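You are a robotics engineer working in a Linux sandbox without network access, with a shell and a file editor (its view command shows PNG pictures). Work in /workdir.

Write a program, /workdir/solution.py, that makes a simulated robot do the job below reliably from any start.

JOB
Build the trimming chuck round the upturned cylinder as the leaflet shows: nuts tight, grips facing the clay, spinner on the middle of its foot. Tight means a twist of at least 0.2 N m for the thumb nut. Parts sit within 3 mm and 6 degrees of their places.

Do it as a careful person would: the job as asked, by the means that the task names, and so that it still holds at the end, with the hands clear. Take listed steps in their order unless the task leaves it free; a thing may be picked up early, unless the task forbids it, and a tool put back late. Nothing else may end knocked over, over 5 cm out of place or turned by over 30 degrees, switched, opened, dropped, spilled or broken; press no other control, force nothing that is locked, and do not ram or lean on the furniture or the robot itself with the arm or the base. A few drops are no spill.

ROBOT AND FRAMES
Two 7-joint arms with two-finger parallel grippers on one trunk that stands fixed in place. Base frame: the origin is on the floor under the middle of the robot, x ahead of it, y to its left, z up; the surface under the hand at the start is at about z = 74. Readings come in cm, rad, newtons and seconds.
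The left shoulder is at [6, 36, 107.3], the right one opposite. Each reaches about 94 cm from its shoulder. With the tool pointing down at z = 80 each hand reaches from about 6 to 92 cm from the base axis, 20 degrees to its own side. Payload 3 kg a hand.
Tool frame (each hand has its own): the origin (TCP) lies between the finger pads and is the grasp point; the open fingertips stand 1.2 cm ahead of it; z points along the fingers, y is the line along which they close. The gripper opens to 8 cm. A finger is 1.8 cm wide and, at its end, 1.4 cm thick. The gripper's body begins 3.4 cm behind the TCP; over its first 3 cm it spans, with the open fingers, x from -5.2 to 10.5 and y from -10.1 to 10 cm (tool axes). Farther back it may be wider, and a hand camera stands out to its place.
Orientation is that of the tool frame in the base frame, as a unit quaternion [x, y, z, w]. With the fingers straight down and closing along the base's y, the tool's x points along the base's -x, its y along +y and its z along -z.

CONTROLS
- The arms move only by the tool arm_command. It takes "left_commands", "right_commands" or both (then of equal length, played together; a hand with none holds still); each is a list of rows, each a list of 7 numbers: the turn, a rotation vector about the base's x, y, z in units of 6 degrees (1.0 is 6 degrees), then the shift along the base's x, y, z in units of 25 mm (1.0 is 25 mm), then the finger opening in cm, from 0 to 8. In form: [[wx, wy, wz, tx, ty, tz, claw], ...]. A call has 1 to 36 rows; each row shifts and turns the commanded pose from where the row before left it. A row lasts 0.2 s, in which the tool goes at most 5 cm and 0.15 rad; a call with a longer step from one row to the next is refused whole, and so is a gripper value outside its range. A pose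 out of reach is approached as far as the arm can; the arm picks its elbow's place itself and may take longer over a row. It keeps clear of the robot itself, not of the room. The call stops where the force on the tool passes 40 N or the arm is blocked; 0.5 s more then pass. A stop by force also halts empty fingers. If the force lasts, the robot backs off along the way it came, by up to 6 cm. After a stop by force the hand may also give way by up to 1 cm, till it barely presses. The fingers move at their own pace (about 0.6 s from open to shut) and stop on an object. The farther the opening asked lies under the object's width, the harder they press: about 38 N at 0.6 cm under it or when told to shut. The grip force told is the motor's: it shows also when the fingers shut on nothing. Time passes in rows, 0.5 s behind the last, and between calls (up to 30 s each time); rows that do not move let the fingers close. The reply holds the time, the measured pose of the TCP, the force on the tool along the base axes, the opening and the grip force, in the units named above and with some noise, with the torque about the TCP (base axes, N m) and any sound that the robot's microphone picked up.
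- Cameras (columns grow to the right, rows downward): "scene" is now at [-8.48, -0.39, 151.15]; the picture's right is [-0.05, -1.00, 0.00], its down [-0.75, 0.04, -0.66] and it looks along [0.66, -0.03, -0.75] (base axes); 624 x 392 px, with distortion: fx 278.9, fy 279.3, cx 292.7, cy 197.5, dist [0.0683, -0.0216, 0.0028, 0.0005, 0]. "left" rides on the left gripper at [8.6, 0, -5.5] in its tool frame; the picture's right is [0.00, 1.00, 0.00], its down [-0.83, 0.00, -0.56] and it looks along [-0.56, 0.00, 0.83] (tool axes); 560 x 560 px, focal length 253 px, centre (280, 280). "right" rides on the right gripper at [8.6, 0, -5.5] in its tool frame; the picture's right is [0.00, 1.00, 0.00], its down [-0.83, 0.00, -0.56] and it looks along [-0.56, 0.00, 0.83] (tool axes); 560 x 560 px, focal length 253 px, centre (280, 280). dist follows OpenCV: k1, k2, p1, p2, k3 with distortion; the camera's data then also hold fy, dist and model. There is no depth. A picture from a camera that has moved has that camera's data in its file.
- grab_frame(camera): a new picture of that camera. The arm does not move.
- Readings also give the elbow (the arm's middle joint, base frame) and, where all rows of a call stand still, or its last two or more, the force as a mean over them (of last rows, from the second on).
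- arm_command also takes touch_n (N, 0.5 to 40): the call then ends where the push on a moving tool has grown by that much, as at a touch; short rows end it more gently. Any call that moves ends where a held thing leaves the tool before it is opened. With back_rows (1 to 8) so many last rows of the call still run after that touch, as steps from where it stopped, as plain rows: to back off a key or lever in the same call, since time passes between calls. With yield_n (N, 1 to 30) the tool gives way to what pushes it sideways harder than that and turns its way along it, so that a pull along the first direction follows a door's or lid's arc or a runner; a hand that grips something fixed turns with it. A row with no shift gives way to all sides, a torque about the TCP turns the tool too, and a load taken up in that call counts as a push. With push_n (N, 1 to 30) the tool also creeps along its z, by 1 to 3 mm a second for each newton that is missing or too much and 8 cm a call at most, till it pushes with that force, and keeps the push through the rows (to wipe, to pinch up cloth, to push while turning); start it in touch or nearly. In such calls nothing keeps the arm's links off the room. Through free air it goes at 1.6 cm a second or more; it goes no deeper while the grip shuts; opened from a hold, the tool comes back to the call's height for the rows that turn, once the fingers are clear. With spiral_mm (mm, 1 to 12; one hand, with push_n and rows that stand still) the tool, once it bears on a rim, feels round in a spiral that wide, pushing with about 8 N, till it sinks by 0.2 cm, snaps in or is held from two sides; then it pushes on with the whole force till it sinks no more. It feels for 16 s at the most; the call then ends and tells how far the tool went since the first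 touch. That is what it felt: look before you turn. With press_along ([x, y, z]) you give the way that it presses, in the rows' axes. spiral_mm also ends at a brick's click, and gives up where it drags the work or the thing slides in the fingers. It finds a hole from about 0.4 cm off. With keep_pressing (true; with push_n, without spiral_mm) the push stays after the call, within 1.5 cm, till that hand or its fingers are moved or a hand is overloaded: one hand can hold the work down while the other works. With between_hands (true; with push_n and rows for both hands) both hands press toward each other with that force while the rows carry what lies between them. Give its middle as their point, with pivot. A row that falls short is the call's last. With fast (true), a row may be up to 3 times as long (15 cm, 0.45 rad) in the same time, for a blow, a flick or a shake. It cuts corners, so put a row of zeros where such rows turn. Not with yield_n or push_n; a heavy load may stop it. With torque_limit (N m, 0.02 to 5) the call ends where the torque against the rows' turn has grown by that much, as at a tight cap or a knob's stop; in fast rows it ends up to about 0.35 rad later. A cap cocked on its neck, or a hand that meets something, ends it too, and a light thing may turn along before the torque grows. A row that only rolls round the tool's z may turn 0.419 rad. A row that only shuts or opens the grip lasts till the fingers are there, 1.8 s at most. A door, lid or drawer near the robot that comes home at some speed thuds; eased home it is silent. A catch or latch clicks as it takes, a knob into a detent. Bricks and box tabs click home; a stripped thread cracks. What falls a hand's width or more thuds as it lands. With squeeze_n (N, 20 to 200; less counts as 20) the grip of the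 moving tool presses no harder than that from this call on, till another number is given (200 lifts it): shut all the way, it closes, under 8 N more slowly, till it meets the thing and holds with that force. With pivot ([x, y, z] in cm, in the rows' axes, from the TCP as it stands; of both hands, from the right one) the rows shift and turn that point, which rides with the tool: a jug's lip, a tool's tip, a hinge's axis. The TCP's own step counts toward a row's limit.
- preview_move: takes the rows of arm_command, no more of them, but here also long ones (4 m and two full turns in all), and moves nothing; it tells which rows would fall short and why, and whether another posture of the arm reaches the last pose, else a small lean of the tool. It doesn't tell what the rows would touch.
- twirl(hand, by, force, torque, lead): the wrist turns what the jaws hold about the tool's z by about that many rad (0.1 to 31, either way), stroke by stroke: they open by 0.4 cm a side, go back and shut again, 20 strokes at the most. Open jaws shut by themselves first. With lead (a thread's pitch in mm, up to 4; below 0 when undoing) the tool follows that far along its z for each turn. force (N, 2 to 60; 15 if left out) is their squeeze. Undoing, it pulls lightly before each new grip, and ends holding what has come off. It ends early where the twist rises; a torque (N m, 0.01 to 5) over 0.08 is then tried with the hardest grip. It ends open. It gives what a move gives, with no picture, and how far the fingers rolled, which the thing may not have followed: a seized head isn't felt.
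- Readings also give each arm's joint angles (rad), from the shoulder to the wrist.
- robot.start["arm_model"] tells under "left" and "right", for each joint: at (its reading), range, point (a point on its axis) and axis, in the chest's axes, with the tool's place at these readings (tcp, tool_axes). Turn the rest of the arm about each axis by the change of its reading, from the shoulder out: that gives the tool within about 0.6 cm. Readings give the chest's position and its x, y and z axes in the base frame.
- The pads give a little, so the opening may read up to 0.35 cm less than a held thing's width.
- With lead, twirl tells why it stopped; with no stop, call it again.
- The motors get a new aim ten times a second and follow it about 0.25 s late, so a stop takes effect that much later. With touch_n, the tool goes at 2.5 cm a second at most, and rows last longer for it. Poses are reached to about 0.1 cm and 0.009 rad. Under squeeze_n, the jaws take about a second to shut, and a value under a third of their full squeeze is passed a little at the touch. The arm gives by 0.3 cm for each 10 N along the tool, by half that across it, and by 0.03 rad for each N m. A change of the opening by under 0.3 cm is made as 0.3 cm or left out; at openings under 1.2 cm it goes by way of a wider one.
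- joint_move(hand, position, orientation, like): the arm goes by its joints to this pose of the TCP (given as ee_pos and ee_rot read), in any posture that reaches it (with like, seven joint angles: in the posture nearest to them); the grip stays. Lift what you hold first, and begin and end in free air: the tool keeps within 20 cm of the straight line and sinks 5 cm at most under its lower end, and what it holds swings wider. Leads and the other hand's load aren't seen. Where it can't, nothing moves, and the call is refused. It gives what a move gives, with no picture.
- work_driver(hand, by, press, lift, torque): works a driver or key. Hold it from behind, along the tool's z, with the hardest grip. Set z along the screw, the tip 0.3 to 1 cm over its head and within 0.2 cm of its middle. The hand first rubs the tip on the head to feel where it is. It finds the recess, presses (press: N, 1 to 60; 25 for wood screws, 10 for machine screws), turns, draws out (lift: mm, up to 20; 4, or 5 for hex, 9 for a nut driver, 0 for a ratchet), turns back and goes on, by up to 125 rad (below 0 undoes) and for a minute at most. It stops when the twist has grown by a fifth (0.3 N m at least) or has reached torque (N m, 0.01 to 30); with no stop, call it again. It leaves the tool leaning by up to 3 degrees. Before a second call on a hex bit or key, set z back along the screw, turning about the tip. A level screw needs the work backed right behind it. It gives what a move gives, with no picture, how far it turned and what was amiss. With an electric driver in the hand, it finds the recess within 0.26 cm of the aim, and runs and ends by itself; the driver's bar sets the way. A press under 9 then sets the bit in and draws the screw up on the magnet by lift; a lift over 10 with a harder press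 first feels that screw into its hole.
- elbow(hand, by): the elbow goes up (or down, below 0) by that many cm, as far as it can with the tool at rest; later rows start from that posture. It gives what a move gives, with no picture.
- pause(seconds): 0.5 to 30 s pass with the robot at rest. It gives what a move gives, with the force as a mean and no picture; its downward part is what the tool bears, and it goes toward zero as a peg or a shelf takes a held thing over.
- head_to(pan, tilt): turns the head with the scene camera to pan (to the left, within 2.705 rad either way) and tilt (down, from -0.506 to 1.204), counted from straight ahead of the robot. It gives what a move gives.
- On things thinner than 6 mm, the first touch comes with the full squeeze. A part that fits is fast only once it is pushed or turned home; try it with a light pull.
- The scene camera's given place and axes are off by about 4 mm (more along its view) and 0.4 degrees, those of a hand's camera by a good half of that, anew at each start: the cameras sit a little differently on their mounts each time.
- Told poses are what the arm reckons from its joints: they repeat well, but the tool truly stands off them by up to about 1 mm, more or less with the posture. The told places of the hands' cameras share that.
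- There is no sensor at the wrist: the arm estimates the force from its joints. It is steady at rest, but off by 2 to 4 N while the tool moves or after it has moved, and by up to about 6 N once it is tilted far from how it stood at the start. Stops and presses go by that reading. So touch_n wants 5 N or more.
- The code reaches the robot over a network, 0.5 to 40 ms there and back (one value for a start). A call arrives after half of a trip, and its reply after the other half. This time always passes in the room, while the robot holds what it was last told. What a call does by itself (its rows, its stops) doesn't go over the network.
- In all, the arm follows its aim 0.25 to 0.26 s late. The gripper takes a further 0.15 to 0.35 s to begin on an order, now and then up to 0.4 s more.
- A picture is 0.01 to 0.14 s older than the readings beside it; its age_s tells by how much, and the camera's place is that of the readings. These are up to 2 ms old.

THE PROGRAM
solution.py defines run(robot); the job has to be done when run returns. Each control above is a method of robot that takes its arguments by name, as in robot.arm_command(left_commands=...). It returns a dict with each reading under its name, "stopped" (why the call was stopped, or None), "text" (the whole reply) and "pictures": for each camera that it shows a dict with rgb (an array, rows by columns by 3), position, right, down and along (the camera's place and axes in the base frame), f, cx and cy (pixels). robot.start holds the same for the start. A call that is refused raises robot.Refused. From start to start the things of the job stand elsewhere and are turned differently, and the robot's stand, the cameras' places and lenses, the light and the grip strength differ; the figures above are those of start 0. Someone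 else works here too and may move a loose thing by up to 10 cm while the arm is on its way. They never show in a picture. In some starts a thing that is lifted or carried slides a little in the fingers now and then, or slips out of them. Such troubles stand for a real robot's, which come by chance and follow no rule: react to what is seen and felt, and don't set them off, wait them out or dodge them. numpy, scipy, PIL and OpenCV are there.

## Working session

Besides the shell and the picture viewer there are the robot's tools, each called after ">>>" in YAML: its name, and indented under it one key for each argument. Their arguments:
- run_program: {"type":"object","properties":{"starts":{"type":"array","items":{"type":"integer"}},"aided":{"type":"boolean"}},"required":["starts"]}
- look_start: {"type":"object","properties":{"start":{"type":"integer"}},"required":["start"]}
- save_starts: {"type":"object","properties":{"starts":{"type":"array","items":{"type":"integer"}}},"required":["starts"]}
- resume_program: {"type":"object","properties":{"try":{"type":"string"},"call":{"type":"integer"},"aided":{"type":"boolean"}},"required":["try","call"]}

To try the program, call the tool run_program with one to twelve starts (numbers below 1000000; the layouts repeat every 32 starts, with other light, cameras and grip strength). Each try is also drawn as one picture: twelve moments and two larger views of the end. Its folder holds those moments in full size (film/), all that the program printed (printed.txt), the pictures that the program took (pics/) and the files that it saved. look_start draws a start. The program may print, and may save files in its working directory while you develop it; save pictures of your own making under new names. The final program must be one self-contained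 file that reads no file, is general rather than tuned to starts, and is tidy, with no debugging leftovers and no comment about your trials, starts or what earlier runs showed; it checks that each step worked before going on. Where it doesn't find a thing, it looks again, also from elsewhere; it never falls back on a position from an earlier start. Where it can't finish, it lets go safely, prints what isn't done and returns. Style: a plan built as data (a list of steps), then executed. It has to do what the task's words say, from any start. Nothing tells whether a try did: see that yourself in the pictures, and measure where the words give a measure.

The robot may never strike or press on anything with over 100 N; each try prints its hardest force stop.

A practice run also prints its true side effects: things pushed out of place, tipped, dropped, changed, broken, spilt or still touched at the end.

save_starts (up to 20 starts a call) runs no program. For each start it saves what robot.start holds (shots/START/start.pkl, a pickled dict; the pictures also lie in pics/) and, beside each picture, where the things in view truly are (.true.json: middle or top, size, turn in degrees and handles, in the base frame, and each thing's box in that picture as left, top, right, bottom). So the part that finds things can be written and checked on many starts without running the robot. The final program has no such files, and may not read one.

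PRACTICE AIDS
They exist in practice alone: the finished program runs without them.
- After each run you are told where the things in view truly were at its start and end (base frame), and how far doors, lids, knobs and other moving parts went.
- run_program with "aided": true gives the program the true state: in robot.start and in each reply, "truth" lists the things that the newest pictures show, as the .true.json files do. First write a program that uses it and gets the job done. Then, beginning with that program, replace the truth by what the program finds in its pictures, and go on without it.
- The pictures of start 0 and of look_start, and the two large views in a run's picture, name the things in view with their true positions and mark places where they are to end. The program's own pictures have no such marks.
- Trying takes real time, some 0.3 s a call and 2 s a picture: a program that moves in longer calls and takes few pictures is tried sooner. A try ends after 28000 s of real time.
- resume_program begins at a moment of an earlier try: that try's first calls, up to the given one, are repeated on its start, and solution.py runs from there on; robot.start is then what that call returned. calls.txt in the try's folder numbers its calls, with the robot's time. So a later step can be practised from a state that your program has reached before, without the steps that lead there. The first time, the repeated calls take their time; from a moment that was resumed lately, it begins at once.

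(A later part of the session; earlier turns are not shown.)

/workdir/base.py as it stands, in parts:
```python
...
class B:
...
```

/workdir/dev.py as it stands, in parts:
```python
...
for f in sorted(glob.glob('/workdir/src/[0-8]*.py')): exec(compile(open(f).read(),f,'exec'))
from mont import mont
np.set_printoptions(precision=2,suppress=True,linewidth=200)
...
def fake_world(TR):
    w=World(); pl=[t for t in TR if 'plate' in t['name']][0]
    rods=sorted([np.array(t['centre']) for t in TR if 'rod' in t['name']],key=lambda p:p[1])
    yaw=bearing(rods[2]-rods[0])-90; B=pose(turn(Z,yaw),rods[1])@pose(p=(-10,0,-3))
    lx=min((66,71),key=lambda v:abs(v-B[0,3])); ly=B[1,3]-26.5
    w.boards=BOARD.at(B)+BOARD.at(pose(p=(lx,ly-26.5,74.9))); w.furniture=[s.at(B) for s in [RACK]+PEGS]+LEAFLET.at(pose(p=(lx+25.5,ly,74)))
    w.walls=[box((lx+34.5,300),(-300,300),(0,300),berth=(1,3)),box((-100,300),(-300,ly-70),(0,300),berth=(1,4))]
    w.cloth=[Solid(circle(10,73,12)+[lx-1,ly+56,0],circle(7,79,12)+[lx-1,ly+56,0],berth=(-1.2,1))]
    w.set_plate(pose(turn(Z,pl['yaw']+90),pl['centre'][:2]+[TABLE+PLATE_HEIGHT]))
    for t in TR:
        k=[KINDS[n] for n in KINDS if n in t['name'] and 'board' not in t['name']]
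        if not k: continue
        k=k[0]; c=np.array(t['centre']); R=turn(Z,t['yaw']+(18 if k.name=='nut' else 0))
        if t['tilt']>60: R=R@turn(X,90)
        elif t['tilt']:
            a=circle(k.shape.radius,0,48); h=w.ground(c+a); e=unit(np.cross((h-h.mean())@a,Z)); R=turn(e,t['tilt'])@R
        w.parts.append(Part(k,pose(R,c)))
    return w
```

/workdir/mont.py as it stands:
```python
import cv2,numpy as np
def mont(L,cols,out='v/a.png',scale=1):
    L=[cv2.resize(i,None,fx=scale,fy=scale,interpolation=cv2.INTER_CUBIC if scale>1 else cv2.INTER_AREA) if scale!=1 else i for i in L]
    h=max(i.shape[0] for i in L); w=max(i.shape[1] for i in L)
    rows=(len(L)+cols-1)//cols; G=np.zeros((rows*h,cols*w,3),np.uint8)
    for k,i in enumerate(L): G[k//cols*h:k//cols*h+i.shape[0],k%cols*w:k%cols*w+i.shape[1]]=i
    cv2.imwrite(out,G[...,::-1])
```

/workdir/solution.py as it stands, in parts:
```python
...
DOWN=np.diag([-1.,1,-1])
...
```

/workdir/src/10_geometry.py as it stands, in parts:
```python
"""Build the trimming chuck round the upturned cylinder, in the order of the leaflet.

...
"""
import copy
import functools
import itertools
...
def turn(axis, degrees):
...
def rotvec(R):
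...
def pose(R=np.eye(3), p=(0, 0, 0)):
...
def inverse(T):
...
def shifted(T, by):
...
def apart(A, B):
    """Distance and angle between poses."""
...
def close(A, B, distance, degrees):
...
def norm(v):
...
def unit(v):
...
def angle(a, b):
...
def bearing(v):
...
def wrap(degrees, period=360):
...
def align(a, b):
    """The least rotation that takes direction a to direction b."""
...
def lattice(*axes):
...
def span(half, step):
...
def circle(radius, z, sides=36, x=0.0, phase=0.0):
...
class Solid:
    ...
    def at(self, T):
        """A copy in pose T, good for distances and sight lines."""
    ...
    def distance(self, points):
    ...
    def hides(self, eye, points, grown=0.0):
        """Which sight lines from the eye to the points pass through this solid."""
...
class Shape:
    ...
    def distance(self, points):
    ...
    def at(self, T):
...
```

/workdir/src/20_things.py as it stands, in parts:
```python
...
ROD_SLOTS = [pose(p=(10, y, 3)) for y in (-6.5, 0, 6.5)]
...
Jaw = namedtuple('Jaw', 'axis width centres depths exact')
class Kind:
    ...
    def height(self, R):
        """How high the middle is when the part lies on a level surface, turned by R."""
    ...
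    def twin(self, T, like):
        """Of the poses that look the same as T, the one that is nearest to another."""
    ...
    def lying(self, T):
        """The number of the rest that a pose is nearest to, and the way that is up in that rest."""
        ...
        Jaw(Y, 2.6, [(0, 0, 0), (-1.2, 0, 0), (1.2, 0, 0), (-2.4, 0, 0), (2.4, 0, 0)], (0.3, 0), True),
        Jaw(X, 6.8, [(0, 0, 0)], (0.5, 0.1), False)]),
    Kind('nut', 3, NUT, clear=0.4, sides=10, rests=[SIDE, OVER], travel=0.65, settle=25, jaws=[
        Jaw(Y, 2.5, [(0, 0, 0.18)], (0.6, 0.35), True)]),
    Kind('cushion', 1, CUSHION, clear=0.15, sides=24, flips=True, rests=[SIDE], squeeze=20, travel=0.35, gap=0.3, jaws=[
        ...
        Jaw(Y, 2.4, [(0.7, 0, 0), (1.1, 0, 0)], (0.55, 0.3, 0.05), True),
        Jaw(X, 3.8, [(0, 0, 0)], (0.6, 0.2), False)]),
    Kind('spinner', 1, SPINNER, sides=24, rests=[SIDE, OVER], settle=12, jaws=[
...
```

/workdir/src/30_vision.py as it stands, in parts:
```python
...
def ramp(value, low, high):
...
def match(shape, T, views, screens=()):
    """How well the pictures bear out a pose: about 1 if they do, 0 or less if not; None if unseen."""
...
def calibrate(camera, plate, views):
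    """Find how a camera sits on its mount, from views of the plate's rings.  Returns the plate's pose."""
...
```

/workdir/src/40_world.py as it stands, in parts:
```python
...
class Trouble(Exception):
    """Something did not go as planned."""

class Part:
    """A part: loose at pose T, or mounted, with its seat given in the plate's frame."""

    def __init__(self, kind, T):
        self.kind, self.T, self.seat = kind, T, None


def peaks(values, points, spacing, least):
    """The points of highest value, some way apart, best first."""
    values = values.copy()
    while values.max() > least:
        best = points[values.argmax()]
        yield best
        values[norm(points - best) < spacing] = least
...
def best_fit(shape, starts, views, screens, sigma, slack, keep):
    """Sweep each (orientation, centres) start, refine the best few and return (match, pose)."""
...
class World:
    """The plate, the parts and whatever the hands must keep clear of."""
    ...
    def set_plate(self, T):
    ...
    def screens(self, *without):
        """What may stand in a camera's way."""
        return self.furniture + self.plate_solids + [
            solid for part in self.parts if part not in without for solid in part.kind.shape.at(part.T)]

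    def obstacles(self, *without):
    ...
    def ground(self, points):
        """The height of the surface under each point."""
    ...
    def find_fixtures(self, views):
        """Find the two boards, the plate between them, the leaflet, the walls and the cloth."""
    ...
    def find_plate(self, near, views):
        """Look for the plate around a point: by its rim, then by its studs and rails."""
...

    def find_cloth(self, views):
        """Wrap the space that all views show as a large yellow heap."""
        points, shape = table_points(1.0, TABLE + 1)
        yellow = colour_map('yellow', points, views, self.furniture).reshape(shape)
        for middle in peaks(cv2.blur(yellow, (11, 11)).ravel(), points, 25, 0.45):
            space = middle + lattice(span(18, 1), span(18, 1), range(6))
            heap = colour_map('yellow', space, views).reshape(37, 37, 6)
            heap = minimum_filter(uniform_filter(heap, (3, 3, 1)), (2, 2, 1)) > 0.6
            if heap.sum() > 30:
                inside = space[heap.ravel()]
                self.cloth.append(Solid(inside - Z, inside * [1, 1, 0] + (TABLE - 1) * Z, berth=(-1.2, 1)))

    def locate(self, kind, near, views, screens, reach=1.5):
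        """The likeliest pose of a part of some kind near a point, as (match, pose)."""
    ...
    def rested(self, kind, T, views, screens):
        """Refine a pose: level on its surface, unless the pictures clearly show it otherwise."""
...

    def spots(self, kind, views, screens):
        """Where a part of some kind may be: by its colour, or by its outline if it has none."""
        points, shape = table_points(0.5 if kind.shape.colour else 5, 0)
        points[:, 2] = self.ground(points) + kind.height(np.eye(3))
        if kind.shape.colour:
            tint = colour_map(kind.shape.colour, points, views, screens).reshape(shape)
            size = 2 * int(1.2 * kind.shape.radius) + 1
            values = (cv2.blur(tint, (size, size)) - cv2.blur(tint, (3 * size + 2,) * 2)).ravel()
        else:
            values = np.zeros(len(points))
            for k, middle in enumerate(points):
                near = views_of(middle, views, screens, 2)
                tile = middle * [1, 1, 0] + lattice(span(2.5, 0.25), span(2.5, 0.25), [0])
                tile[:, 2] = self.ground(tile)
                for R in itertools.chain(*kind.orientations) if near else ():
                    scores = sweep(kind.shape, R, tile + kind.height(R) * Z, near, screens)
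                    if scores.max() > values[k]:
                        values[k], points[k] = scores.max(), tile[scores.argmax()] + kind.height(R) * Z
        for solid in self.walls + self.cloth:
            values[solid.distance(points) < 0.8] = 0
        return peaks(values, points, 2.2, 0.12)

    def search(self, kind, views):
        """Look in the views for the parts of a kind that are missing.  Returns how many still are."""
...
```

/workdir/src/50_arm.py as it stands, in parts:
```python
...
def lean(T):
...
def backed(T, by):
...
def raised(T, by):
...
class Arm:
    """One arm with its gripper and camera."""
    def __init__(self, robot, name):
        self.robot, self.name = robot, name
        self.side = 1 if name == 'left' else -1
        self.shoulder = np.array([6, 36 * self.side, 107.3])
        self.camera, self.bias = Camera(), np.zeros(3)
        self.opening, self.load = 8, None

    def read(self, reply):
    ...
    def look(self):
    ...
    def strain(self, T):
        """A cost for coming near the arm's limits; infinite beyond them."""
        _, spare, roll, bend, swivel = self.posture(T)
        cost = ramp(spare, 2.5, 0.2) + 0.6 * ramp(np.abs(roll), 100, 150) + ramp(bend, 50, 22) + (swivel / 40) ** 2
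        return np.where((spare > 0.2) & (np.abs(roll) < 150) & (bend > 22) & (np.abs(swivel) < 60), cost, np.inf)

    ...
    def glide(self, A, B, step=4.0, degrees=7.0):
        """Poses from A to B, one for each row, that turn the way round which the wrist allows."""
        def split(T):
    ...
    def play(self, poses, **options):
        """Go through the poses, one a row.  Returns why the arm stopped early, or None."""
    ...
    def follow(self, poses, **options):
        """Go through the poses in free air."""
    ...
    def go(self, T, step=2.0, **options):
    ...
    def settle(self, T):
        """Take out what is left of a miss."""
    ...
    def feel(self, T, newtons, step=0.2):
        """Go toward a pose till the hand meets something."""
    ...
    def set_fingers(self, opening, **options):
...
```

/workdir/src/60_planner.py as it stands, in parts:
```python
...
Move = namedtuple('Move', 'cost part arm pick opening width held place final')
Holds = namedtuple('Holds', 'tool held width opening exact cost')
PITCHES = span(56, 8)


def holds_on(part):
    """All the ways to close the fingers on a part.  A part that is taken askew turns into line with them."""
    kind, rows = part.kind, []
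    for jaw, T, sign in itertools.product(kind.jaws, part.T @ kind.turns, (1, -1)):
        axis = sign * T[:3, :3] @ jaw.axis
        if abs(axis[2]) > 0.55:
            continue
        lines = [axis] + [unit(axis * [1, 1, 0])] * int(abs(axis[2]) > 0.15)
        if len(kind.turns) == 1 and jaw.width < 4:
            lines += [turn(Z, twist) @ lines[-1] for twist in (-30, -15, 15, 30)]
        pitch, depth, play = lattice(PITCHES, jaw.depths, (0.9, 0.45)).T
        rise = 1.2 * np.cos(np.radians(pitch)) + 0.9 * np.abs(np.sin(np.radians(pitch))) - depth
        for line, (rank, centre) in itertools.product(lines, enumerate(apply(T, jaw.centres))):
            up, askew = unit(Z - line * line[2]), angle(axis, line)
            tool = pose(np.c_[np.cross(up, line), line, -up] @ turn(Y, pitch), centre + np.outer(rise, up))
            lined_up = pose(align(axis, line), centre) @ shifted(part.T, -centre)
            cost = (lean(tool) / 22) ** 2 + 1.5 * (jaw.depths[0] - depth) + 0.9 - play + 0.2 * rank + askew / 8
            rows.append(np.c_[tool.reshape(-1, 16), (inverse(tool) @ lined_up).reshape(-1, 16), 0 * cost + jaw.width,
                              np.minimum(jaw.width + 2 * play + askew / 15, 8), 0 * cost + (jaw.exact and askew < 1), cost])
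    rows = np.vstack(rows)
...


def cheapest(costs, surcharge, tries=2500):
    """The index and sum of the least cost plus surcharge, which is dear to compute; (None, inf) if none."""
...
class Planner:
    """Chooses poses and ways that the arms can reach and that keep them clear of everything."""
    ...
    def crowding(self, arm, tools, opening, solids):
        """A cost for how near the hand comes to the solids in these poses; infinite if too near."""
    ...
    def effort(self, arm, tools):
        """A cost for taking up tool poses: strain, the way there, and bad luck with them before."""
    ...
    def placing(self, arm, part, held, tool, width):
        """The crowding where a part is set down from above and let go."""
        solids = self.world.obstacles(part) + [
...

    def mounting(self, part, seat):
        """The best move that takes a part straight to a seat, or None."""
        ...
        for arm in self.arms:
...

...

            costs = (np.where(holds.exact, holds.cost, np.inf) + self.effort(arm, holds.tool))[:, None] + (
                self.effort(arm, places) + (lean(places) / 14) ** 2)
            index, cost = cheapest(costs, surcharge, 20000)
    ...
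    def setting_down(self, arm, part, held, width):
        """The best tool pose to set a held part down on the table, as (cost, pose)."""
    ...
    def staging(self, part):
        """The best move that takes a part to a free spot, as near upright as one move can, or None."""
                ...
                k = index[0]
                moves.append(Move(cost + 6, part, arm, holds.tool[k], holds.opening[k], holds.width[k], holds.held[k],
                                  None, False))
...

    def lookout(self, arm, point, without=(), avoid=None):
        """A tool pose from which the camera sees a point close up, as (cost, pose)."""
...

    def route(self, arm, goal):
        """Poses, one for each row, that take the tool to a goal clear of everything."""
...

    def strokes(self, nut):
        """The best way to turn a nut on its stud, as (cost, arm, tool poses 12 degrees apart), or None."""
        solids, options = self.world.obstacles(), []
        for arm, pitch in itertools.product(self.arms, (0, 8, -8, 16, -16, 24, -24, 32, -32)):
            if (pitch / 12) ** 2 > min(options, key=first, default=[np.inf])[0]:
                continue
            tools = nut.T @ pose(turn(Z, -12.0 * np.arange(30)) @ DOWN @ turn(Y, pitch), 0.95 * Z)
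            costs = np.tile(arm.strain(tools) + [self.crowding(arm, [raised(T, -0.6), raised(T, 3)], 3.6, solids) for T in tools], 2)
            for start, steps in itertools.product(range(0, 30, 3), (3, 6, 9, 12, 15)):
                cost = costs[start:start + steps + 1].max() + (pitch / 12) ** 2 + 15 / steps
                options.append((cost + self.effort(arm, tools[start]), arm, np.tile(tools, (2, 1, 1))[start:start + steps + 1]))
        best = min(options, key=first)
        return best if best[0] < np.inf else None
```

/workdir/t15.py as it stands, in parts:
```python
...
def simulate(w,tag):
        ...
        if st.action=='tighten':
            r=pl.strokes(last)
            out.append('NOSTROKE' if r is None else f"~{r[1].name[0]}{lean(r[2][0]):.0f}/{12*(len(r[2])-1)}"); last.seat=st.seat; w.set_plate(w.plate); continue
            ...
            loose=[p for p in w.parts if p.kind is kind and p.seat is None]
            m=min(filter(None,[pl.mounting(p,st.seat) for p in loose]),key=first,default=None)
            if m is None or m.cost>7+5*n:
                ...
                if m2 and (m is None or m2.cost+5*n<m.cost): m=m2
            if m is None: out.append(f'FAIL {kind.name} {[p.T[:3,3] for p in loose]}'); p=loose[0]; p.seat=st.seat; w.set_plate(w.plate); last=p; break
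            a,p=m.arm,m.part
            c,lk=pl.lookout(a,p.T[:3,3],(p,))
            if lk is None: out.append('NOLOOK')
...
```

```bash
cd /workdir; python3 - <<'E'
s=open('src/60_planner.py').read()
s=s.replace('''        if len(kind.turns) == 1 and jaw.width < 4:
            lines += [turn(Z, twist) @ lines[-1] for twist in (-30, -15, 15, 30)]''','''        if len(kind.turns) < 24:
            lines += [turn(Z, twist) @ lines[-1] for twist in (-30, -20, -10, 10, 20, 30) if abs(twist) * len(kind.turns) < 181]''')
open('src/60_planner.py','w').write(s)
s=open('src/50_arm.py').read()
s=s.replace("ramp(np.abs(roll), 100, 150)","ramp(np.abs(roll), 100, 155)").replace("np.abs(roll) < 150","np.abs(roll) < 155")
open('src/50_arm.py','w').write(s)
E
export OMP_NUM_THREADS=1 OPENBLAS_NUM_THREADS=1; timeout 550 python3 t15.py 0 1 2 3 4 5 6 7 > v/o1 2>&1 & timeout 550 python3 t15.py 8 9 10 11 12 13 14 15 > v/o2 2>&1; wait; cat v/o1 v/o2
```

```text
0 7s sli.l0>0(2) sli.l8>1(2) sli.l0>0(1) nut.l8>8(2) ~l8/108 nut.l0>0(1) ~l0/180 nut.l8>10(2) ~l0/72 cus.r6>18(4) rod.l0>0(1) rod.l0>0(1) rod.l0>0(1) cyl.r0>0(0) gri.r0>0(1) gri.l0>0(1) gri.r0>0(1) spi.r0>0(1)
1 10s sli.l0>0(2) sli.l0>0(2) sli.l24>24(9) nut.l8>8(2) ~l8/72 nut.l0>0(1) ~l0/180 nut.l0>0(1) ~l0/180 cus.r0>0(3) rod.l0>0(1) rod.l0>0(1) rod.l0>0(1) cyl.r0>0(0) gri.r26>8(3) gri.r16>3(2) STAGE.r17>6(10) gri.r0>0(1) spi.r0>0(1)
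2 18s sli.l0>0(1) sli.l0>0(1) STAGE.l32>24(13) sli.l0>0(2) nut.l0>0(1) ~l8/72 nut.l0>0(1) ~l0/180 STAGE.l24>42(15) nut.l0>0(1) ~l0/180 cus.r0>0(3) rod.l0>0(1) rod.l0>0(1) rod.l0>0(1) cyl.r0>0(0) gri.l0>0(1) gri.r0>0(1) gri.l0>0(1) spi.r0>0(1)
3 12s sli.l0>0(1) sli.l0>0(2) sli.l0>0(3) nut.l0>0(1) ~l8/36 nut.l0>0(1) ~l0/180 nut.l8>8(2) ~l0/180 cus.l0>0(2) rod.l0>0(0) rod.l0>0(1) rod.l0>0(1) cyl.l16>16(3) gri.l0>0(1) gri.l0>0(1) gri.r0>0(2) spi.l0>0(1)
4 11s sli.l0>0(1) sli.l0>0(2) sli.l0>0(1) nut.l0>0(1) ~l0/72 nut.l0>0(1) ~l0/180 nut.l16>16(4) ~l0/180 cus.l0>0(2) rod.l0>0(1) rod.l0>0(1) rod.l0>0(1) STAGE.r8>9(28) cyl.l56>34(14) gri.l0>0(1) gri.r0>0(1) gri.r18>3(2) spi.r0>0(1)
5 15s sli.l0>0(1) sli.l0>0(1) sli.l8>5(2) nut.l0>0(1) ~l0/72 nut.l8>8(2) ~l0/180 FAIL nut [array([68.8, 41.5, 75.2])] ~l0/180 cus.l0>0(2) rod.l0>0(0) rod.l0>0(1) rod.l0>0(1) cyl.r0>0(1) gri.l0>0(1) gri.r0>0(1) gri.r0>0(1) spi.r0>0(1)
6 12s sli.l0>0(1) sli.l0>0(1) sli.l0>0(1) nut.l0>0(1) ~l0/180 nut.l0>0(1) ~l0/180 nut.l0>0(1) ~l0/108 cus.l0>0(2) rod.l0>0(1) rod.l0>0(1) rod.l0>0(1) cyl.l0>0(0) gri.l0>0(1) gri.r0>0(2) gri.r15>23(6) spi.r0>0(1)
7 16s sli.l8>8(2) sli.l0>0(1) sli.l0>0(1) nut.l8>8(3) ~l16/72 nut.l0>0(1) ~l0/180 nut.l32>32(10) ~l0/180 cus.l8>8(3) rod.l0>0(1) rod.l0>0(1) rod.l0>0(1) cyl.r0>0(1) gri.r8>8(3) STAGE.r0>0(7) gri.r0>0(1) STAGE.r32>39(20) gri.l0>0(1) spi.r0>0(1)
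8 8s sli.r0>0(2) sli.l10>0(2) sli.l0>0(1) nut.r0>0(1) ~r0/72 nut.l0>0(1) ~l0/180 nut.l0>0(1) ~l0/180 cus.r0>0(2) rod.l0>0(1) rod.l0>0(1) rod.l0>0(1) cyl.r0>0(0) gri.r0>0(1) gri.r0>0(1) gri.r0>0(1) spi.r0>0(1)
Traceback (most recent call last):
  File "/workdir/t15.py", line 38, in <module>
    for s in [int(a) for a in sys.argv[1:]]: simulate(fake_world(truth_of(s)),s)
                                                      ~~~~~~~~~~^^^^^^^^^^^^^
  File "<string>", line 39, in fake_world
IndexError: list index out of range
```

```bash
cd /workdir; python3 - <<'E'
s=open('dev.py').read()
s=s.replace("    rods=sorted(","    TR=list(TR)\n    if sum('rod' in t['name'] for t in TR)<3:\n        b=max([t for t in TR if 'board' in t['name']],key=lambda t:t['centre'][1]); r=[t for t in TR if 'rod' in t['name']][0]; TR.remove(r); B=pose(turn(Z,wrap(r['yaw'],90)),b['centre'][:2]+[74.9])\n        TR+=[dict(r,centre=list((B@q)[:3,3])) for q in ROD_SLOTS]\n    rods=sorted(")
open('dev.py','w').write(s)
s=open('src/20_things.py').read()
s=s.replace("        Jaw(X, 6.8, [(0, 0, 0)], (0.5, 0.1), False)]),","        Jaw(X, 6.8, [(0, 0, 0)], (0.5, 0.1), False), Jaw(Z, 1.8, [(0, 0, 0), (-2, 0, 0), (2, 0, 0)], (0.2,), False)]),")
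s=s.replace("Jaw(Y, 2.5, [(0, 0, 0.18)], (0.6, 0.35), True)]),","Jaw(Y, 2.5, [(0, 0, 0.18)], (0.6, 0.35, 0.1), True), Jaw(Z, 1.5, [(0, 0, 0)], (0.6, 0.1), False)]),")
s=s.replace("        Jaw(X, 3.8, [(0, 0, 0)], (0.6, 0.2), False)]),","        Jaw(X, 3.8, [(0, 0, 0)], (0.6, 0.2), False), Jaw(Z, 2.0, [(0.7, 0, 0)], (0.6, 0.1), False)]),")
open('src/20_things.py','w').write(s)
s=open('src/60_planner.py').read()
s=s.replace("(lean(places) / 14) ** 2","(lean(places) / 12) ** 2")
s=s.replace('''    def lookout(''','''    def next_move(self, parts, seat, detours):
        """The best move for one of the parts.  Detours by the table grow dearer as they add up."""
        direct = min(filter(None, (self.mounting(part, seat) for part in parts)), key=first, default=None)
        if direct and direct.cost < 6:
            return direct
        moves = [move._replace(cost=move.cost + (4 * detours if move.part.kind.lying(move.part.T)[0] == 0 else 0))
                 for move in map(self.staging, parts) if move]
        return min(moves + [direct] * bool(direct), key=first, default=None)

    def lookout(''')
s=s.replace("moves.append(Move(cost + 6, part","moves.append(Move(cost + 5 - 0.8 * least[k], part")
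open('src/60_planner.py','w').write(s)
s=open('t15.py').read()
i=s.index("            m=min(filter"); j=s.index("            if m is None: out")
s=s[:i]+"            m=pl.next_move(loose,st.seat,n)\n"+s[j:]
open('t15.py','w').write(s)
E
export OMP_NUM_THREADS=1 OPENBLAS_NUM_THREADS=1; timeout 550 python3 t15.py 1 4 5 7 15 > v/o1 2>&1 & timeout 550 python3 t15.py  9 10 11 12 13 14 > v/o2 2>&1; wait; cat v/o1 v/o2
```

```text
1 11s sli.l0>0(2) sli.l0>0(2) STAGE.l16>12(9) sli.l0>0(2) nut.l8>8(2) ~l8/72 nut.l0>0(1) ~l0/180 nut.l0>0(1) ~l0/180 cus.r0>0(3) rod.l0>0(1) rod.l0>0(1) rod.l0>0(1) cyl.r0>0(0) gri.r26>8(4) gri.r16>3(2) STAGE.r17>6(9) gri.r0>0(1) spi.r0>0(1)
4 11s sli.l0>0(1) sli.l0>0(2) sli.l0>0(1) nut.l0>0(1) ~l0/72 nut.l0>0(1) ~l0/180 nut.l16>16(5) ~l0/180 cus.l0>0(2) rod.l0>0(1) rod.l0>0(1) rod.l0>0(1) STAGE.r8>9(11) STAGE.r32>57(8) cyl.l0>0(0) gri.l0>0(1) gri.r0>0(1) gri.r18>3(2) spi.r0>0(1)
5 22s sli.l0>0(1) sli.l0>0(1) sli.l8>5(2) nut.l0>0(1) ~l0/72 nut.l8>8(2) ~l0/180 STAGE.l24>42(11)[10s] nut.l0>0(1)[10s] ~l0/180 cus.l0>0(2) rod.l0>0(0) rod.l0>0(1) rod.l0>0(1) cyl.r0>0(1) gri.l0>0(1) gri.r0>0(1) gri.r0>0(1) spi.r0>0(1)
7 29s sli.l8>8(2) sli.l0>0(1) sli.l0>0(1) nut.l8>8(3) ~l16/72 nut.l0>0(1) ~l0/180 STAGE.l32>24(10) nut.l0>0(1) ~l0/180 cus.l0>0(3) rod.l0>0(1) rod.l0>0(1) rod.l0>0(1) cyl.r0>0(1) gri.r8>8(3) STAGE.r0>0(6) gri.r0>0(1) STAGE.l40>33(16) STAGE.l24>51(9)[15s] gri.r0>0(1)[15s] spi.r0>0(1)
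15 13s sli.l8>8(3) sli.l0>0(2) STAGE.l32>24(9) sli.l0>0(1) nut.l16>16(4) ~l16/36 nut.l0>0(1) ~l0/180 nut.l0>0(1) ~l0/180 cus.l0>0(2) rod.l8>8(1) rod.l0>0(1) rod.l0>0(1) STAGE.r32>57(10) cyl.l0>0(0) gri.r8>8(3) gri.r0>0(1) STAGE.r24>18(9) gri.r0>0(1) spi.r0>0(1)
9 22s sli.l0>0(1) sli.l0>0(2) STAGE.l9>15(8) sli.l0>0(1) nut.l0>0(1) ~l8/72 nut.l0>0(1) ~l0/180 nut.l0>0(1) ~l0/180 cus.l11>7(2) rod.l0>0(0) rod.l0>0(1) rod.l0>0(1) cyl.l9>2(1) gri.l16>16(5) STAGE.r0>0(6) gri.l0>0(1) STAGE.r16>12(12) STAGE.r24>51(9)[15s] gri.l0>0(1)[15s] spi.l8>8(3)
10 5s sli.l0>0(1) sli.l0>0(1) sli.l0>0(1) nut.l0>0(1) ~r0/72 nut.l0>0(1) ~l0/180 nut.l0>0(1) ~l0/180 cus.r10>7(2) rod.l0>0(1) rod.l0>0(1) rod.l0>0(1) cyl.r0>0(0) gri.l0>0(1) gri.r0>0(1) gri.l18>4(2) spi.r0>0(1)
11 12s sli.l0>0(1) sli.l0>0(1) sli.l9>1(2) nut.l0>0(1) ~l0/72 nut.l0>0(1) ~l0/180 nut.l0>0(1) ~l0/180 STAGE.r8>6(6) cus.l0>0(2) rod.l0>0(1) rod.l0>0(1) rod.l0>0(1) cyl.r16>16(4) gri.l0>0(1) gri.l0>0(1) gri.r8>8(1) spi.l8>8(2)
12 10s sli.l0>0(1) sli.l0>0(1) sli.l8>8(4) nut.l0>0(1) ~l8/36 nut.l0>0(1) ~l0/180 nut.l0>0(1) ~l0/180 cus.r10>0(2) rod.l0>0(1) rod.l0>0(1) rod.l0>0(1) STAGE.r32>57(9) cyl.l0>0(0) gri.l0>0(1) gri.r0>0(2) gri.l0>0(1) spi.r0>0(1)
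13 12s sli.l0>0(1) sli.l0>0(1) sli.l0>0(2) nut.l0>0(1) ~l0/72 nut.l0>0(1) ~l0/180 nut.l0>0(1) ~l0/180 cus.l0>0(2) rod.l0>0(0) rod.l0>0(1) rod.l0>0(1) cyl.l0>0(0) gri.l0>0(1) gri.r0>0(2) STAGE.r32>24(14) gri.r0>0(1) spi.r0>0(1)
14 6s sli.l0>0(1) sli.l0>0(1) sli.l10>2(2) nut.l0>0(1) ~l0/72 nut.l0>0(1) ~l0/180 FAIL nut [array([93.8, 40.1, 74.7])] ~l0/180 cus.l8>6(2) rod.l0>0(0) rod.l0>0(1) rod.l0>0(1) cyl.r8>8(2) gri.l0>0(1) gri.l24>9(4) gri.r0>0(1) spi.r8>8(2)
```

```bash
cd /workdir; python3 - <<'E'
s=open('src/60_planner.py').read()
i=s.index('    def lookout('); j=s.index('    def route(')
s=s[:i]+'''    def lookout(self, arm, point, distance, without=(), avoid=()):
        """A tool pose, unlike those to avoid, from which the camera sees a point, as (cost, pose)."""
        axis = np.cross(unit((point - arm.shoulder) * [1, 1, 0]), Z)
        yaw, tip, back = lattice(range(0, 360, 20), (0, 15, 30, 45), (0, 4, 9)).T
        tools = backed(pose(turn(axis, tip) @ turn(Z, yaw) @ DOWN, point), distance + back[:, None])
        costs = (self.effort(arm, tools) + (tip / 22) ** 2 + 0.15 * back
                 + sum(4 * ramp(apart(tools, T)[1], 75, 20) for T in avoid))
        screens, solids, around = self.world.screens(*without), self.world.obstacles(), point + circle(1.2, 0.3, 8)

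        def surcharge(k):
            eye = (tools[k] @ CAMERA_MOUNT)[:3, 3]
            hidden = np.any([solid.hides(eye, around) for solid in screens], 0).mean()
            return 5 * hidden + 2 * self.crowding(arm, [tools[k], raised(tools[k], 2)], 8, solids)

        index, cost = cheapest(costs, surcharge)
        return cost, index and tools[index]

'''+s[j:]
i=s.index('    def strokes(')
s=s[:i]+'''    def strokes(self, nut):
        """The best way to turn a nut in a pose, as (cost, arm, tool poses 12 degrees apart), or None."""
        solids, options = self.world.obstacles(), [(np.inf, None, None)]
        for pitch, arm in itertools.product(sorted(span(32, 4), key=abs), self.arms):
            if (pitch / 12) ** 2 > min(options, key=first)[0]:
                break
            tools = nut @ pose(turn(Z, -12.0 * np.arange(30)) @ DOWN @ turn(Y, pitch), 0.95 * Z)
            costs = arm.strain(tools) + [self.crowding(arm, [T, raised(T, 3)], NUT_OPENING, solids) for T in tools]
            for start, steps in itertools.product(range(0, 30, 3), (3, 6, 9, 12, 15)):
                arc = np.arange(start, start + steps + 1) % 30
                options.append((costs[arc].max() + (pitch / 12) ** 2 + 15 / steps + self.effort(arm, tools[start]),
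                                arm, tools[arc]))
        best = min(options, key=first)
        return best if best[1] else None

'''
s=s.replace("PITCHES = span(56, 8)\n","PITCHES = span(56, 8)\nNUT_OPENING = 3.5\n")
open('src/60_planner.py','w').write(s)
s=open('t15.py').read()
s=s.replace("pl.strokes(last)","pl.strokes(raised(last.T,-.6))").replace("pl.lookout(a,p.T[:3,3],(p,))","pl.lookout(a,p.T[:3,3],9,(p,))")
open('t15.py','w').write(s)
s=open('src/40_world.py').read()
s=s.replace('''    def find_cloth(''','''    def refit_plate(self, views, screens):
        """Measure the plate anew in close views, by its rings."""
        level = pose(turn(Z, bearing(self.plate[:, 0])), [*self.plate[:2, 3], TABLE + PLATE_HEIGHT])
        found = []
        for start in (level, fit(PLATE, level, views, screens, LEVEL, slack=0.8)):
            before = screens + PLATE.at(start)[1:]
            T = fit(RINGS, start, views, before, (0.3, 0.3, 0.1, 0.2, 0.2, 2), slack=0.2)
            found.append(((match(RINGS, T, views, before) or -1) + (match(PLATE, T, views, screens) or 0), T))
        good, T = max(found, key=first)
        note('plate', round(good, 2), *np.round(apart(T, self.plate), 2))
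        if good < 0.2:
            raise Moved('the plate is not where it was')
        self.set_plate(T)

    def find_cloth(''')
s=s.replace('''class Part:''','''class Moved(Trouble):
    """The plate has to be found again."""


class Part:''')
s=s.replace('''        return self.furniture + self.plate_solids + [
            solid for part in self.parts if part not in without for solid in part.kind.shape.at(part.T)]
''','''        return self.plate_solids + self.clutter(*without)

    def clutter(self, *without):
        return self.furniture + [solid for part in self.parts if part not in without for solid in part.solids()]

    def loose(self, kind=None):
        return [part for part in self.parts if part.seat is None and kind in (None, part.kind)]
''')
s=s.replace('''        self.kind, self.T, self.seat = kind, T, None
''','''        self.kind, self.T, self.seat = kind, T, None

    def solids(self):
        return self.kind.shape.at(self.T)

    @property
    def middle(self):
        return self.T[:3, 3]
''')
s=s.replace('''    def spots(self''','''    def follow(self, part, views):
        """Measure a loose part anew in close views.  Returns whether it is still there."""
        kind, screens = part.kind, self.screens(part)
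        slot = next((slot for slot in self.slots if kind.shape is ROD and close(slot, part.T, 0.6, 180)), None)
        if slot is not None:
            T = fit(ROD, slot, views, screens, (0.03, 0.03, 0.02, 0.2, 0.2, 1), slack=0.2)
            good = match(ROD, T, views, screens) or -1
        else:
            good, T = max(self.rested(kind, part.T, views, screens), self.locate(kind, part.middle, views, screens), key=first)
        note('follow', kind.name, round(good, 2), *np.round(apart(kind.twin(T, part.T), part.T), 2), T=T)
        if good > kind.clear:
            part.T = kind.twin(T, part.T)
        return good > kind.clear

    def spots(self''')
open('src/40_world.py','w').write(s)
E
cat > src/80_job.py <<'E'
# ------------------------------------------------------------------------------- the work

SURVEY = {'left': [(46, 22, 102), (72, 22, 100), (72, 45, 100), (48, 48, 102)],
          'right': [(46, -5, 102), (70, -8, 100), (72, -35, 100), (46, -35, 102)]}
PARKING = {'left': pose(DOWN, (37, 42, 105)), 'right': pose(DOWN, (37, -36, 105))}
TIGHT = 0.35


class Job:
    """Carries out the steps of the plan, checking each and recovering from mishaps."""

    def __init__(self, robot):
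        self.robot, self.world = robot, World()
        self.arms = [Arm(robot, 'right'), Arm(robot, 'left')]
        self.planner = Planner(self.world, self.arms)
        self.rest()

    def rest(self):
        reply = self.robot.pause(seconds=0.5)
        for arm in self.arms:
            arm.read(reply)

    def travel(self, arm, goal):
        """Take an arm to a pose, with the other arm out of its way."""
        for other in self.arms:
            if other is not arm:
                self.park(other)
        arm.follow(self.planner.route(arm, goal))

    def park(self, arm):
        if not close(arm.tool, PARKING[arm.name], 2, 10):
            arm.follow(self.planner.route(arm, PARKING[arm.name]))

    def look_at(self, point, distance, without=(), avoid=(), arms=None):
        """Take a picture of a point from a free place.  Returns the arm and its view."""
        cost, tool, arm = min(((*self.planner.lookout(arm, point, distance, without, avoid), arm)
                               for arm in arms or self.arms), key=first)
        if tool is None:
            raise Trouble('there is no place to look from')
        arm.opening = 8
        self.travel(arm, tool)
        return arm, arm.look()

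    # ---- finding things

    def survey(self):
        """Look over the table, calibrate both cameras on the plate, and find all parts."""
        world, views = self.world, []
        for arm in self.arms:
            arm.go(PARKING[arm.name], 4)
        for arm in self.arms:
            for point in SURVEY[arm.name]:
                arm.go(pose(DOWN, point), 4)
                views.append(arm.look())
            arm.go(PARKING[arm.name], 4)
        world.find_fixtures(views)
        for arm in self.arms:
            near = []
            for _ in range(4):
                near.append(self.look_at(world.plate[:3, 3], 14, avoid=[view.tool for view in near], arms=[arm])[1])
            world.set_plate(calibrate(arm.camera, fit(PLATE, world.plate, near, world.clutter(), LEVEL), near))
            views += near
            note('mount', arm.name, arm.camera.mount[:3, 3], rotvec(arm.camera.mount[:3, :3]), T=world.plate)
        world.parts = [Part(KINDS['rod'], slot) for slot in world.slots]
        for name in ('cylinder', 'slider', 'grip', 'cushion', 'spinner', 'nut'):
            world.search(KINDS[name], views)
        note('survey', len(world.parts))

    def seek(self, kind, near):
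        """Look for the missing parts of a kind: around a point first, then all over the table."""
        middle, views = self.world.plate[:3, 3], []
        everywhere = lattice((44, 66, 88), middle[1] + span(48, 16), [TABLE])
        around = near * [1, 1, 0] + circle(10, TABLE, 4, phase=45)
        for points in ([near], around, *np.array_split(everywhere[np.argsort(norm(everywhere - near))], 3)):
            for point in points:
                point = point * [1, 1, 0] + (self.world.ground(point[None])[0] + 1) * Z
                if min(solid.distance(point) for solid in self.world.walls + self.world.furniture[-1:]) > 1:
                    with contextlib.suppress(Trouble):
                        views.append(self.look_at(point, 20, avoid=[view.tool for view in views[-1:]])[1])
            if views and not self.world.search(kind, views):
                return
        if not self.world.loose(kind):
            raise Hopeless(f'no {kind.name} can be found')

    def find_plate_again(self):
        views, middle = [], self.world.plate[:3, 3]
        for _ in range(2):
            views.append(self.look_at(middle, 22, avoid=[view.tool for view in views])[1])
        self.world.find_plate(middle, views)

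    def check_on(self, part, views):
        """Measure a loose part anew; if it is gone, look for it and start the step afresh."""
        if not self.world.follow(part, views):
            self.world.parts.remove(part)
            self.lost = part
            raise Trouble(f'the {part.kind.name} is not where it was')

    # ---- handling parts

    def take(self, part, choose):
        """Look at a part, grasp it as choose() says, and lift it.  Returns the move."""
        arm, view = self.look_at(part.middle, 9, [part])
        views = {arm: [view]}
        self.check_on(part, [view])
        for _ in range(4):
            move = choose()
            if move is None:
                raise Trouble(f'the {part.kind.name} cannot be taken')
            arm, before = move.arm, part.T
            note('move', part.kind.name, arm.name, move.final, round(move.cost, 1), 'lean', round(lean(move.pick)),
                 move.final and round(lean(move.place)), 'open', move.opening)
            arm.opening = max(move.opening, 6)
            self.travel(arm, backed(move.pick, 5))
            views.setdefault(arm, []).append(arm.look())
            self.check_on(part, views[arm][-2:])
            if close(before, part.T, 0.25, 4):
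                break
        pick = part.T @ inverse(before) @ move.pick
        self.planner.shunned.append(pick)
        arm.opening = move.opening
        arm.go(backed(pick, 4))
        arm.settle(backed(pick, 4))
        if arm.feel(pick, 8, 0.5):
            raise Trouble(f'the fingers met something by the {part.kind.name}')
        arm.settle(pick)
        arm.set_fingers(0, squeeze_n=part.kind.squeeze)
        note('gripped', round(arm.width, 2), arm.force)
        if not -0.6 < arm.width - move.width < 0.35:
            raise Trouble(f'the fingers did not close on the {part.kind.name} as they should')
        self.planner.shunned.pop()
        self.world.parts.remove(part)
        self.lost, arm.load, arm.load_width = part, Part(part.kind, move.held), arm.width
        arm.go(raised(arm.tool, 4.5), 1)
        return move

    def measure_load(self, arm, view):
        """Find how the load sits in the fingers."""
        load, axes = arm.load, view.tool[:3, :3]
        shape, expected = load.kind.shape, view.tool @ load.T
        T = fit(shape, expected, [view], (), (0.5, 0.05, 0.5, 1, 10, 1), axes, 0.5)
        snug = fit(shape, expected, [view], (), (0.3, 0.05, 0.04, 0.5, 0.7, 0.5), axes, 0.3)
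        good, fair = (match(shape, guess, [view]) or -1 for guess in (T, snug))
        if fair > good - 0.08:
            good, T = fair, snug
        note('load', round(good, 2), round(fair, 2), (T[:3, 3] - expected[:3, 3]) @ axes, rotvec(T[:3, :3] @ expected[:3, :3].T) @ axes, T=T)
        if good < load.kind.clear - 0.15:
            raise Trouble(f'the {load.kind.name} sits badly in the fingers')
        load.T = inverse(view.tool) @ T

    def let_go(self, arm, rise):
        """Open the fingers a little and leave upward.  Returns the part, loose where it was let go."""
        part = Part(arm.load.kind, arm.tool @ arm.load.T)
        self.world.parts.append(part)
        arm.load = self.lost = None
        arm.set_fingers(arm.width + 0.9)
        arm.go(raised(arm.tool, rise), 1)
        return part

    def set_down(self, arm):
        """Put the load on a free spot of the table."""
        kind = arm.load.kind
        place = self.planner.setting_down(arm, arm.load, arm.load.T, arm.width)[1]
        if place is None:
            raise Hopeless(f'there is no place to put the {kind.name} down')
        note('set down', round(lean(place)), place[:3, 3])
        self.travel(arm, raised(place, 4))
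        arm.settle(raised(place, 4))
        arm.feel(raised(place, -0.1), 6, 0.3)
        part = self.let_go(arm, 5)
        R = align(kind.lying(part.T)[1], Z) @ part.T[:3, :3]
        part.T = pose(R, [*part.T[:2, 3], TABLE + kind.height(R)])

    def insert(self, arm, move, seat):
        """Bring the load over its seat, measure both, and lower it by touch till it is home."""
        kind, world = arm.load.kind, self.world
        seat = seat @ kind.turns[apart(world.plate @ seat @ kind.turns, move.place @ move.held)[1].argmin()]
        aside = 0.4 * (kind.shape is GRIP) * (world.plate @ seat)[:3, 0]
        self.travel(arm, shifted(move.place, (kind.travel + 3) * Z + aside))
        for attempt in range(3):
            view = arm.look()
            self.measure_load(arm, view)
            world.refit_plate([view], world.clutter() + kind.shape.at(view.tool @ arm.load.T))
            place = self.aim(kind, seat, view) @ inverse(arm.load.T)
            if self.planner.placing(arm, arm.load, arm.load.T, raised(place, kind.gap + 0.3), arm.width) == np.inf:
                raise Trouble(f'the {kind.name} has shifted too far in the fingers')
            above = raised(place, kind.travel + 0.4)
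            if aside.any():
                arm.go(shifted(above, aside), 0.7)
            arm.go(above, 0.7)
            arm.settle(above)
            end = raised(place, kind.gap or -0.25)
            arm.feel(end, 6)
            note('touch', round(arm.tool[2, 3] - place[2, 3], 2), arm.force, (arm.tool - place)[:2, 3])
            if kind.push > 6:
                arm.feel(raised(place, -1), kind.push, 0.1)
                note('push', round(arm.tool[2, 3] - place[2, 3], 2), arm.force)
            if attempt and arm.tool[2, 3] - place[2, 3] > kind.gap + 0.25 < kind.travel:
                arm.play([arm.tool], push_n=max(kind.push, 8), spiral_mm=2, press_along=[0, 0, -1])
                arm.feel(shifted(arm.tool, (end - arm.tool)[2, 3] * Z), 6)
                note('spiral', round(arm.tool[2, 3] - place[2, 3], 2), arm.force, (arm.tool - place)[:2, 3])
            if arm.tool[2, 3] - place[2, 3] < kind.gap + 0.25:
                arm.play([raised(arm.tool, 0.025 * max(abs(arm.force[2]) - 3, 0))])
                return
            arm.go(raised(place, kind.travel + 3), 1)
        raise Trouble(f'the {kind.name} does not go in')

    def aim(self, kind, seat, view):
        """Where a part has to go; the spinner follows the cylinder as it stands."""
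        goal = self.world.plate @ seat
        if kind.shape is SPINNER:
            cylinder = next(part for part in self.world.parts if part.kind.shape is CYLINDER)
            goal[:2, 3] = cylinder.middle[:2]
        return goal

    def is_home(self, part, seat, views):
        """Whether the views show a part on its seat.  If so, it counts as mounted."""
        kind, screens = part.kind, self.world.screens(part)
        goal = kind.twin(self.world.plate @ seat, part.T)
        T = fit(kind.shape, goal, views, screens, (0.3, 0.3, 0.05, 1, 1, 10), slack=0.3)
        good = match(kind.shape, T, views, screens) or -1
        note('home', kind.name, round(good, 2), (T - goal)[:3, 3], rotvec(T[:3, :3] @ goal[:3, :3].T), T=T)
        home = good > kind.clear and close(T, goal, 0.2, 4 if len(kind.turns) < 10 else 20)
        part.T, part.seat = T, inverse(self.world.plate) @ T if home else None
        return home

    def clear_way(self, works, keep, near):
        """Move aside a loose part that stands in the way of something."""
        for part in sorted(self.world.loose(), key=lambda part: min(norm(part.middle - point) for point in near))[:7]:
            if part not in keep:
                self.world.parts.remove(part)
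                helps = works()
                self.world.parts.append(part)
                if helps and self.planner.staging(part):
                    return self.set_down(self.take(part, lambda: self.planner.staging(part)).arm)
        raise Trouble('the way is blocked')

    # ---- the steps

    def mount(self, kind, seat, attempt):
        """One attempt to put a part of a kind on its seat.  Returns whether it is there."""
        world, planner = self.world, self.planner
        if not world.loose(kind):
            self.seek(kind, world.plate[:3, 3])
        strays = [part for part in world.loose() if norm((part.T - world.plate)[:2, 3]) < PLATE_RADIUS]
        for part in strays:
            if part.kind is not kind:
                return self.set_down(self.take(part, lambda: planner.staging(part)).arm)
        parts = strays or world.loose(kind)
        move = planner.next_move(parts, seat, attempt)
        if move is None:
            for part in parts:
                self.check_on(part, [self.look_at(part.middle, 9, [part])[1]])
            move = planner.next_move(parts, seat, attempt)
        if move is None or not move.final and attempt > 2 and not planner.mounting(move.part, seat):
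            return self.clear_way(lambda: planner.next_move(parts, seat, 9), parts, [part.middle for part in parts])
        part = move.part
        move = self.take(part, lambda: planner.next_move([part], seat, attempt))
        if not move.final:
            return self.set_down(move.arm)
        self.insert(move.arm, move, seat)
        part = self.let_go(move.arm, kind.travel + 3 + 2 * (kind.shape is CYLINDER))
        move.arm.set_fingers(6)
        views = [move.arm.look()]
        world.refit_plate(views, world.clutter())
        if not self.is_home(part, seat, views):
            views.append(self.look_at(part.middle, 9, [part], [views[0].tool], [move.arm])[1])
            world.refit_plate(views, world.clutter())
            if not self.is_home(part, seat, views):
                self.check_on(part, views)
        return part.seat is not None

    def tighten(self, kind, seat, attempt):
        """One attempt to screw a nut down, stroke by stroke.  Returns whether it is tight."""
        world = self.world
        nut = min((part for part in world.parts if part.kind is kind), key=lambda part: apart(part.T, world.plate @ seat)[0])

        def seated():
            return pose(turn(Z, bearing(nut.T[:, 0])), (world.plate @ seat)[:3, 3])

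        def slack(view):
            """How far the nut has yet to go down."""
            world.refit_plate([view], world.clutter())
            screens = world.screens(nut)
            good, T = best_fit(NUT, [(R, seated()[:3, 3] + np.outer(np.arange(0, 0.8, 0.1), Z)) for R in kind.orientations[0]],
                               [view], screens, (0.02, 0.02, 0.5, 0.5, 0.5, 15), 0.2, 3)
            note('slack', round(good, 2), (T - seated())[:3, 3], T=T)
            if good < kind.clear:
                raise Trouble('the nut is not seen on its stud')
            nut.T = kind.twin(T, nut.T)
            nut.seat = inverse(world.plate) @ nut.T
            return (nut.T - seated())[2, 3]

        way = self.planner.strokes(seated())
        if way is None:
            return self.clear_way(lambda: self.planner.strokes(seated()), [], [nut.middle])
        (_, arm, tools), before = way, seated()
        arm.opening = 6
        self.travel(arm, raised(tools[0], 4))
        left = slack(arm.look())
        tools = pose(p=seated()[:3, 3]) @ pose(turn(Z, wrap(bearing(seated()[:, 0]) - bearing(before[:, 0]), 36))) @ pose(p=-before[:3, 3]) @ tools
        sweep = 12 * (len(tools) - 1)
        note('strokes', arm.name, round(lean(tools[0])), sweep)
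        arm.opening = NUT_OPENING
        arm.go(raised(tools[0], 2))
        arm.settle(raised(tools[0], 2))
        if arm.feel(tools[0], 8, 0.5):
            raise Trouble('the fingers met something by the nut')
        axis, twist = seated()[:3, 3], 0

        def turned(degrees):
            return raised(pose(turn(Z, -degrees), axis) @ shifted(tools[0], -axis), -degrees / 3600)

        for stroke in range(int((left / 0.1 + 1.5) * 360 / sweep) + 1):
            arm.settle(tools[0])
            arm.set_fingers(0, squeeze_n=20)
            if not 2 < arm.width < 2.8:
                raise Trouble('the fingers missed the nut')
            idle, w0, f0 = arm.torque[2], arm.width, arm.force
            stopped = arm.play([turned(a) for a in np.linspace(0, sweep, sweep // 8 + 2)[1:]], torque_limit=TIGHT)
            done = apart(arm.tool, tools[0])[1]
            note('stroke', stroke, round(done), w0, arm.width, idle, arm.torque, f0, arm.force, stopped)
            twist = abs(arm.torque[2] - idle) if stopped else 0
            arm.set_fingers(NUT_OPENING)
            if stopped:
                break
            arm.follow([turned(a) for a in np.linspace(sweep, 0, sweep // 8 + 2)[1:]])
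        arm.go(raised(arm.tool, 4), 1)
        arm.set_fingers(6)
        return slack(arm.look()) < 0.12 and stopped

    def recover(self, trouble):
        """Get the hands free and the picture of the table right again after a mishap."""
        self.rest()
        for arm in self.arms:
            if arm.load and arm.width < arm.load_width - 0.5:
                self.lost.T, arm.load = arm.tool @ arm.load.T, None
            if not arm.load and arm.opening == 0:
                arm.set_fingers(arm.width + 1)
            if arm.tool[2, 3] < 90:
                arm.play(arm.glide(arm.tool, raised(backed(arm.tool, 1), 5), 1))
            if arm.load:
                self.set_down(arm)
        if isinstance(trouble, Moved):
            self.find_plate_again()
        if self.lost:
            self.seek(self.lost.kind, self.lost.middle)
            self.lost = None

    def carry_out(self, step):
        """Attempt a step till it is done."""
        action, trouble = getattr(self, step.action), None
        self.planner.shunned, self.lost = [], None
        for attempt in range(14):
            try:
                if trouble:
                    self.recover(trouble)
                trouble = None
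                if action(KINDS[step.kind], step.seat, attempt):
                    return
            except (Trouble, self.robot.Refused) as error:
                print(f'{step.action} {step.kind}: {error}')
                trouble = error
        raise Hopeless('too many attempts')

    def withdraw(self):
        """Let go of anything held and park both hands."""
        for _ in range(3):
            with contextlib.suppress(Trouble, Hopeless, self.robot.Refused):
                self.lost = None
                if any(arm.load or arm.opening == 0 for arm in self.arms):
                    self.recover(None)
                for arm in self.arms:
                    self.park(arm)
                return


def run(robot):
    job, steps = Job(robot), list(PLAN)
    try:
        job.survey()
        while steps:
            job.carry_out(steps[0])
            steps.pop(0)
    except (Trouble, Hopeless) as error:
        print(f'Stopped: {error}.  Not done: ' + ', '.join(f'{step.action} {step.kind}' for step in steps))
    job.withdraw()
E
python3 - <<'E'
s=open('/workdir/src/40_world.py').read()
s=s.replace('''class Part:''','''class Hopeless(Exception):
    """The job cannot be finished."""


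class Part:''')
open('/workdir/src/40_world.py','w').write(s)
s=open('/workdir/src/10_geometry.py').read()
s=s.replace("import copy\n","import contextlib\nimport copy\n")
open('/workdir/src/10_geometry.py','w').write(s)
s=open('/workdir/src/50_arm.py').read()
s=s.replace("self.opening, self.load = 8, None","self.opening, self.load, self.load_width = 8, None, 0")
open('/workdir/src/50_arm.py','w').write(s)
E
cat > src/90_dev.py <<'E'

# ---- development only
import pickle, time, traceback, sys
np.set_printoptions(precision=2, suppress=True, linewidth=200)
_LOG = open('log.txt', 'w'); _STATE = {'truth': [], 't': 0, 'calls': 0, 'pics': 0, 't0': time.time()}
def note(*words, T=None):
    extra = ''
    if T is not None and _STATE['truth']:
        t = min(_STATE['truth'], key=lambda t: norm(T[:3, 3] - t['centre']))
        extra = f"| true {t['name'].split()[-1]} err {T[:3, 3] - t['centre']} yaw {bearing(T[:, 0]):.0f}/{t['yaw']} tilt {angle(T[:3, 2], Z):.0f}/{t['tilt']}"
    elif T is not None:
        extra = f"| at {T[:3, 3]} yaw {bearing(T[:, 0]):.0f} tilt {angle(T[:3, 2], Z):.0f}"
    print(f"[{_STATE['t']:.0f}s c{_STATE['calls']} p{_STATE['pics']}]", *[np.round(w, 2) if isinstance(w, float) else w for w in words], extra, file=_LOG, flush=True)
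class _Spy:
    def __init__(self, robot): self._r = robot; self.Refused = robot.Refused; self.start = robot.start
    def __getattr__(self, name):
        def call(**kw):
            _STATE['calls'] += 1
            r = getattr(self._r, name)(**kw)
            _STATE['t'] = r.get('t', _STATE['t'])
            if name == 'grab_frame':
                _STATE['pics'] += 1; _STATE['truth'] = r.get('truth') or []
                h = kw['camera']; pickle.dump(dict(n=_STATE['pics'], cam=h, pic=r['pictures'][h], truth=r.get('truth'), width=_STATE.get(h)), _PICS); _PICS.flush()
            for h in ('left', 'right'):
                if h + '_gripper_width' in r: _STATE[h] = r[h + '_gripper_width']
                if h + '_elbow' in r: _STATE['elbow'] = min(_STATE.get('elbow', 0), r[h + '_elbow'][1])
            if r.get('stopped') and 'as much as was asked' not in r['stopped']: note('STOP', r['stopped'])
            return r
        return call
_PICS = open('pics.pkl', 'wb')
_run, _carry, _print = run, Job.carry_out, print
def _carry_out(self, step):
    note('=====', step.action, step.kind, round(bearing(step.seat[:, 0])))
    pickle.dump(dict(world=self.world, mounts=[(a.camera, a.bias) for a in self.arms]), open(f"state{_STATE['calls']}.pkl", 'wb')) if False else None
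    _carry(self, step)
Job.carry_out = _carry_out
def print(*a, **k):
    _print(*a, **k)
    if 'file' not in k: note('!!!', *a)
def run(robot):
    try: _run(_Spy(robot))
    except Exception: print(traceback.format_exc()[-1200:])
    print(f"t {_STATE['t']:.0f} calls {_STATE['calls']} pics {_STATE['pics']} real {time.time() - _STATE['t0']:.0f} cpu {time.process_time():.0f} elbow {_STATE['elbow']}")
E
cat > build.sh <<'E'
#!/bin/bash
# ./build.sh [limit]  -> development build
cd /workdir; for f in src/[0-9]*.py; do cat $f; echo; done > solution.py
[ -n "$1" ] && echo "PLAN = PLAN[:$1]" >> solution.py
python3 -m py_compile solution.py && wc -l solution.py
E
chmod +x build.sh; sed -i 's/^from mont import mont/from mont import mont\ndef note(*a,**k): pass/' dev.py; ./build.sh 5; python3 -m pyflakes solution.py 2>&1 | head
```

```text
1675 solution.py
python3.13: No module named pyflakes
```

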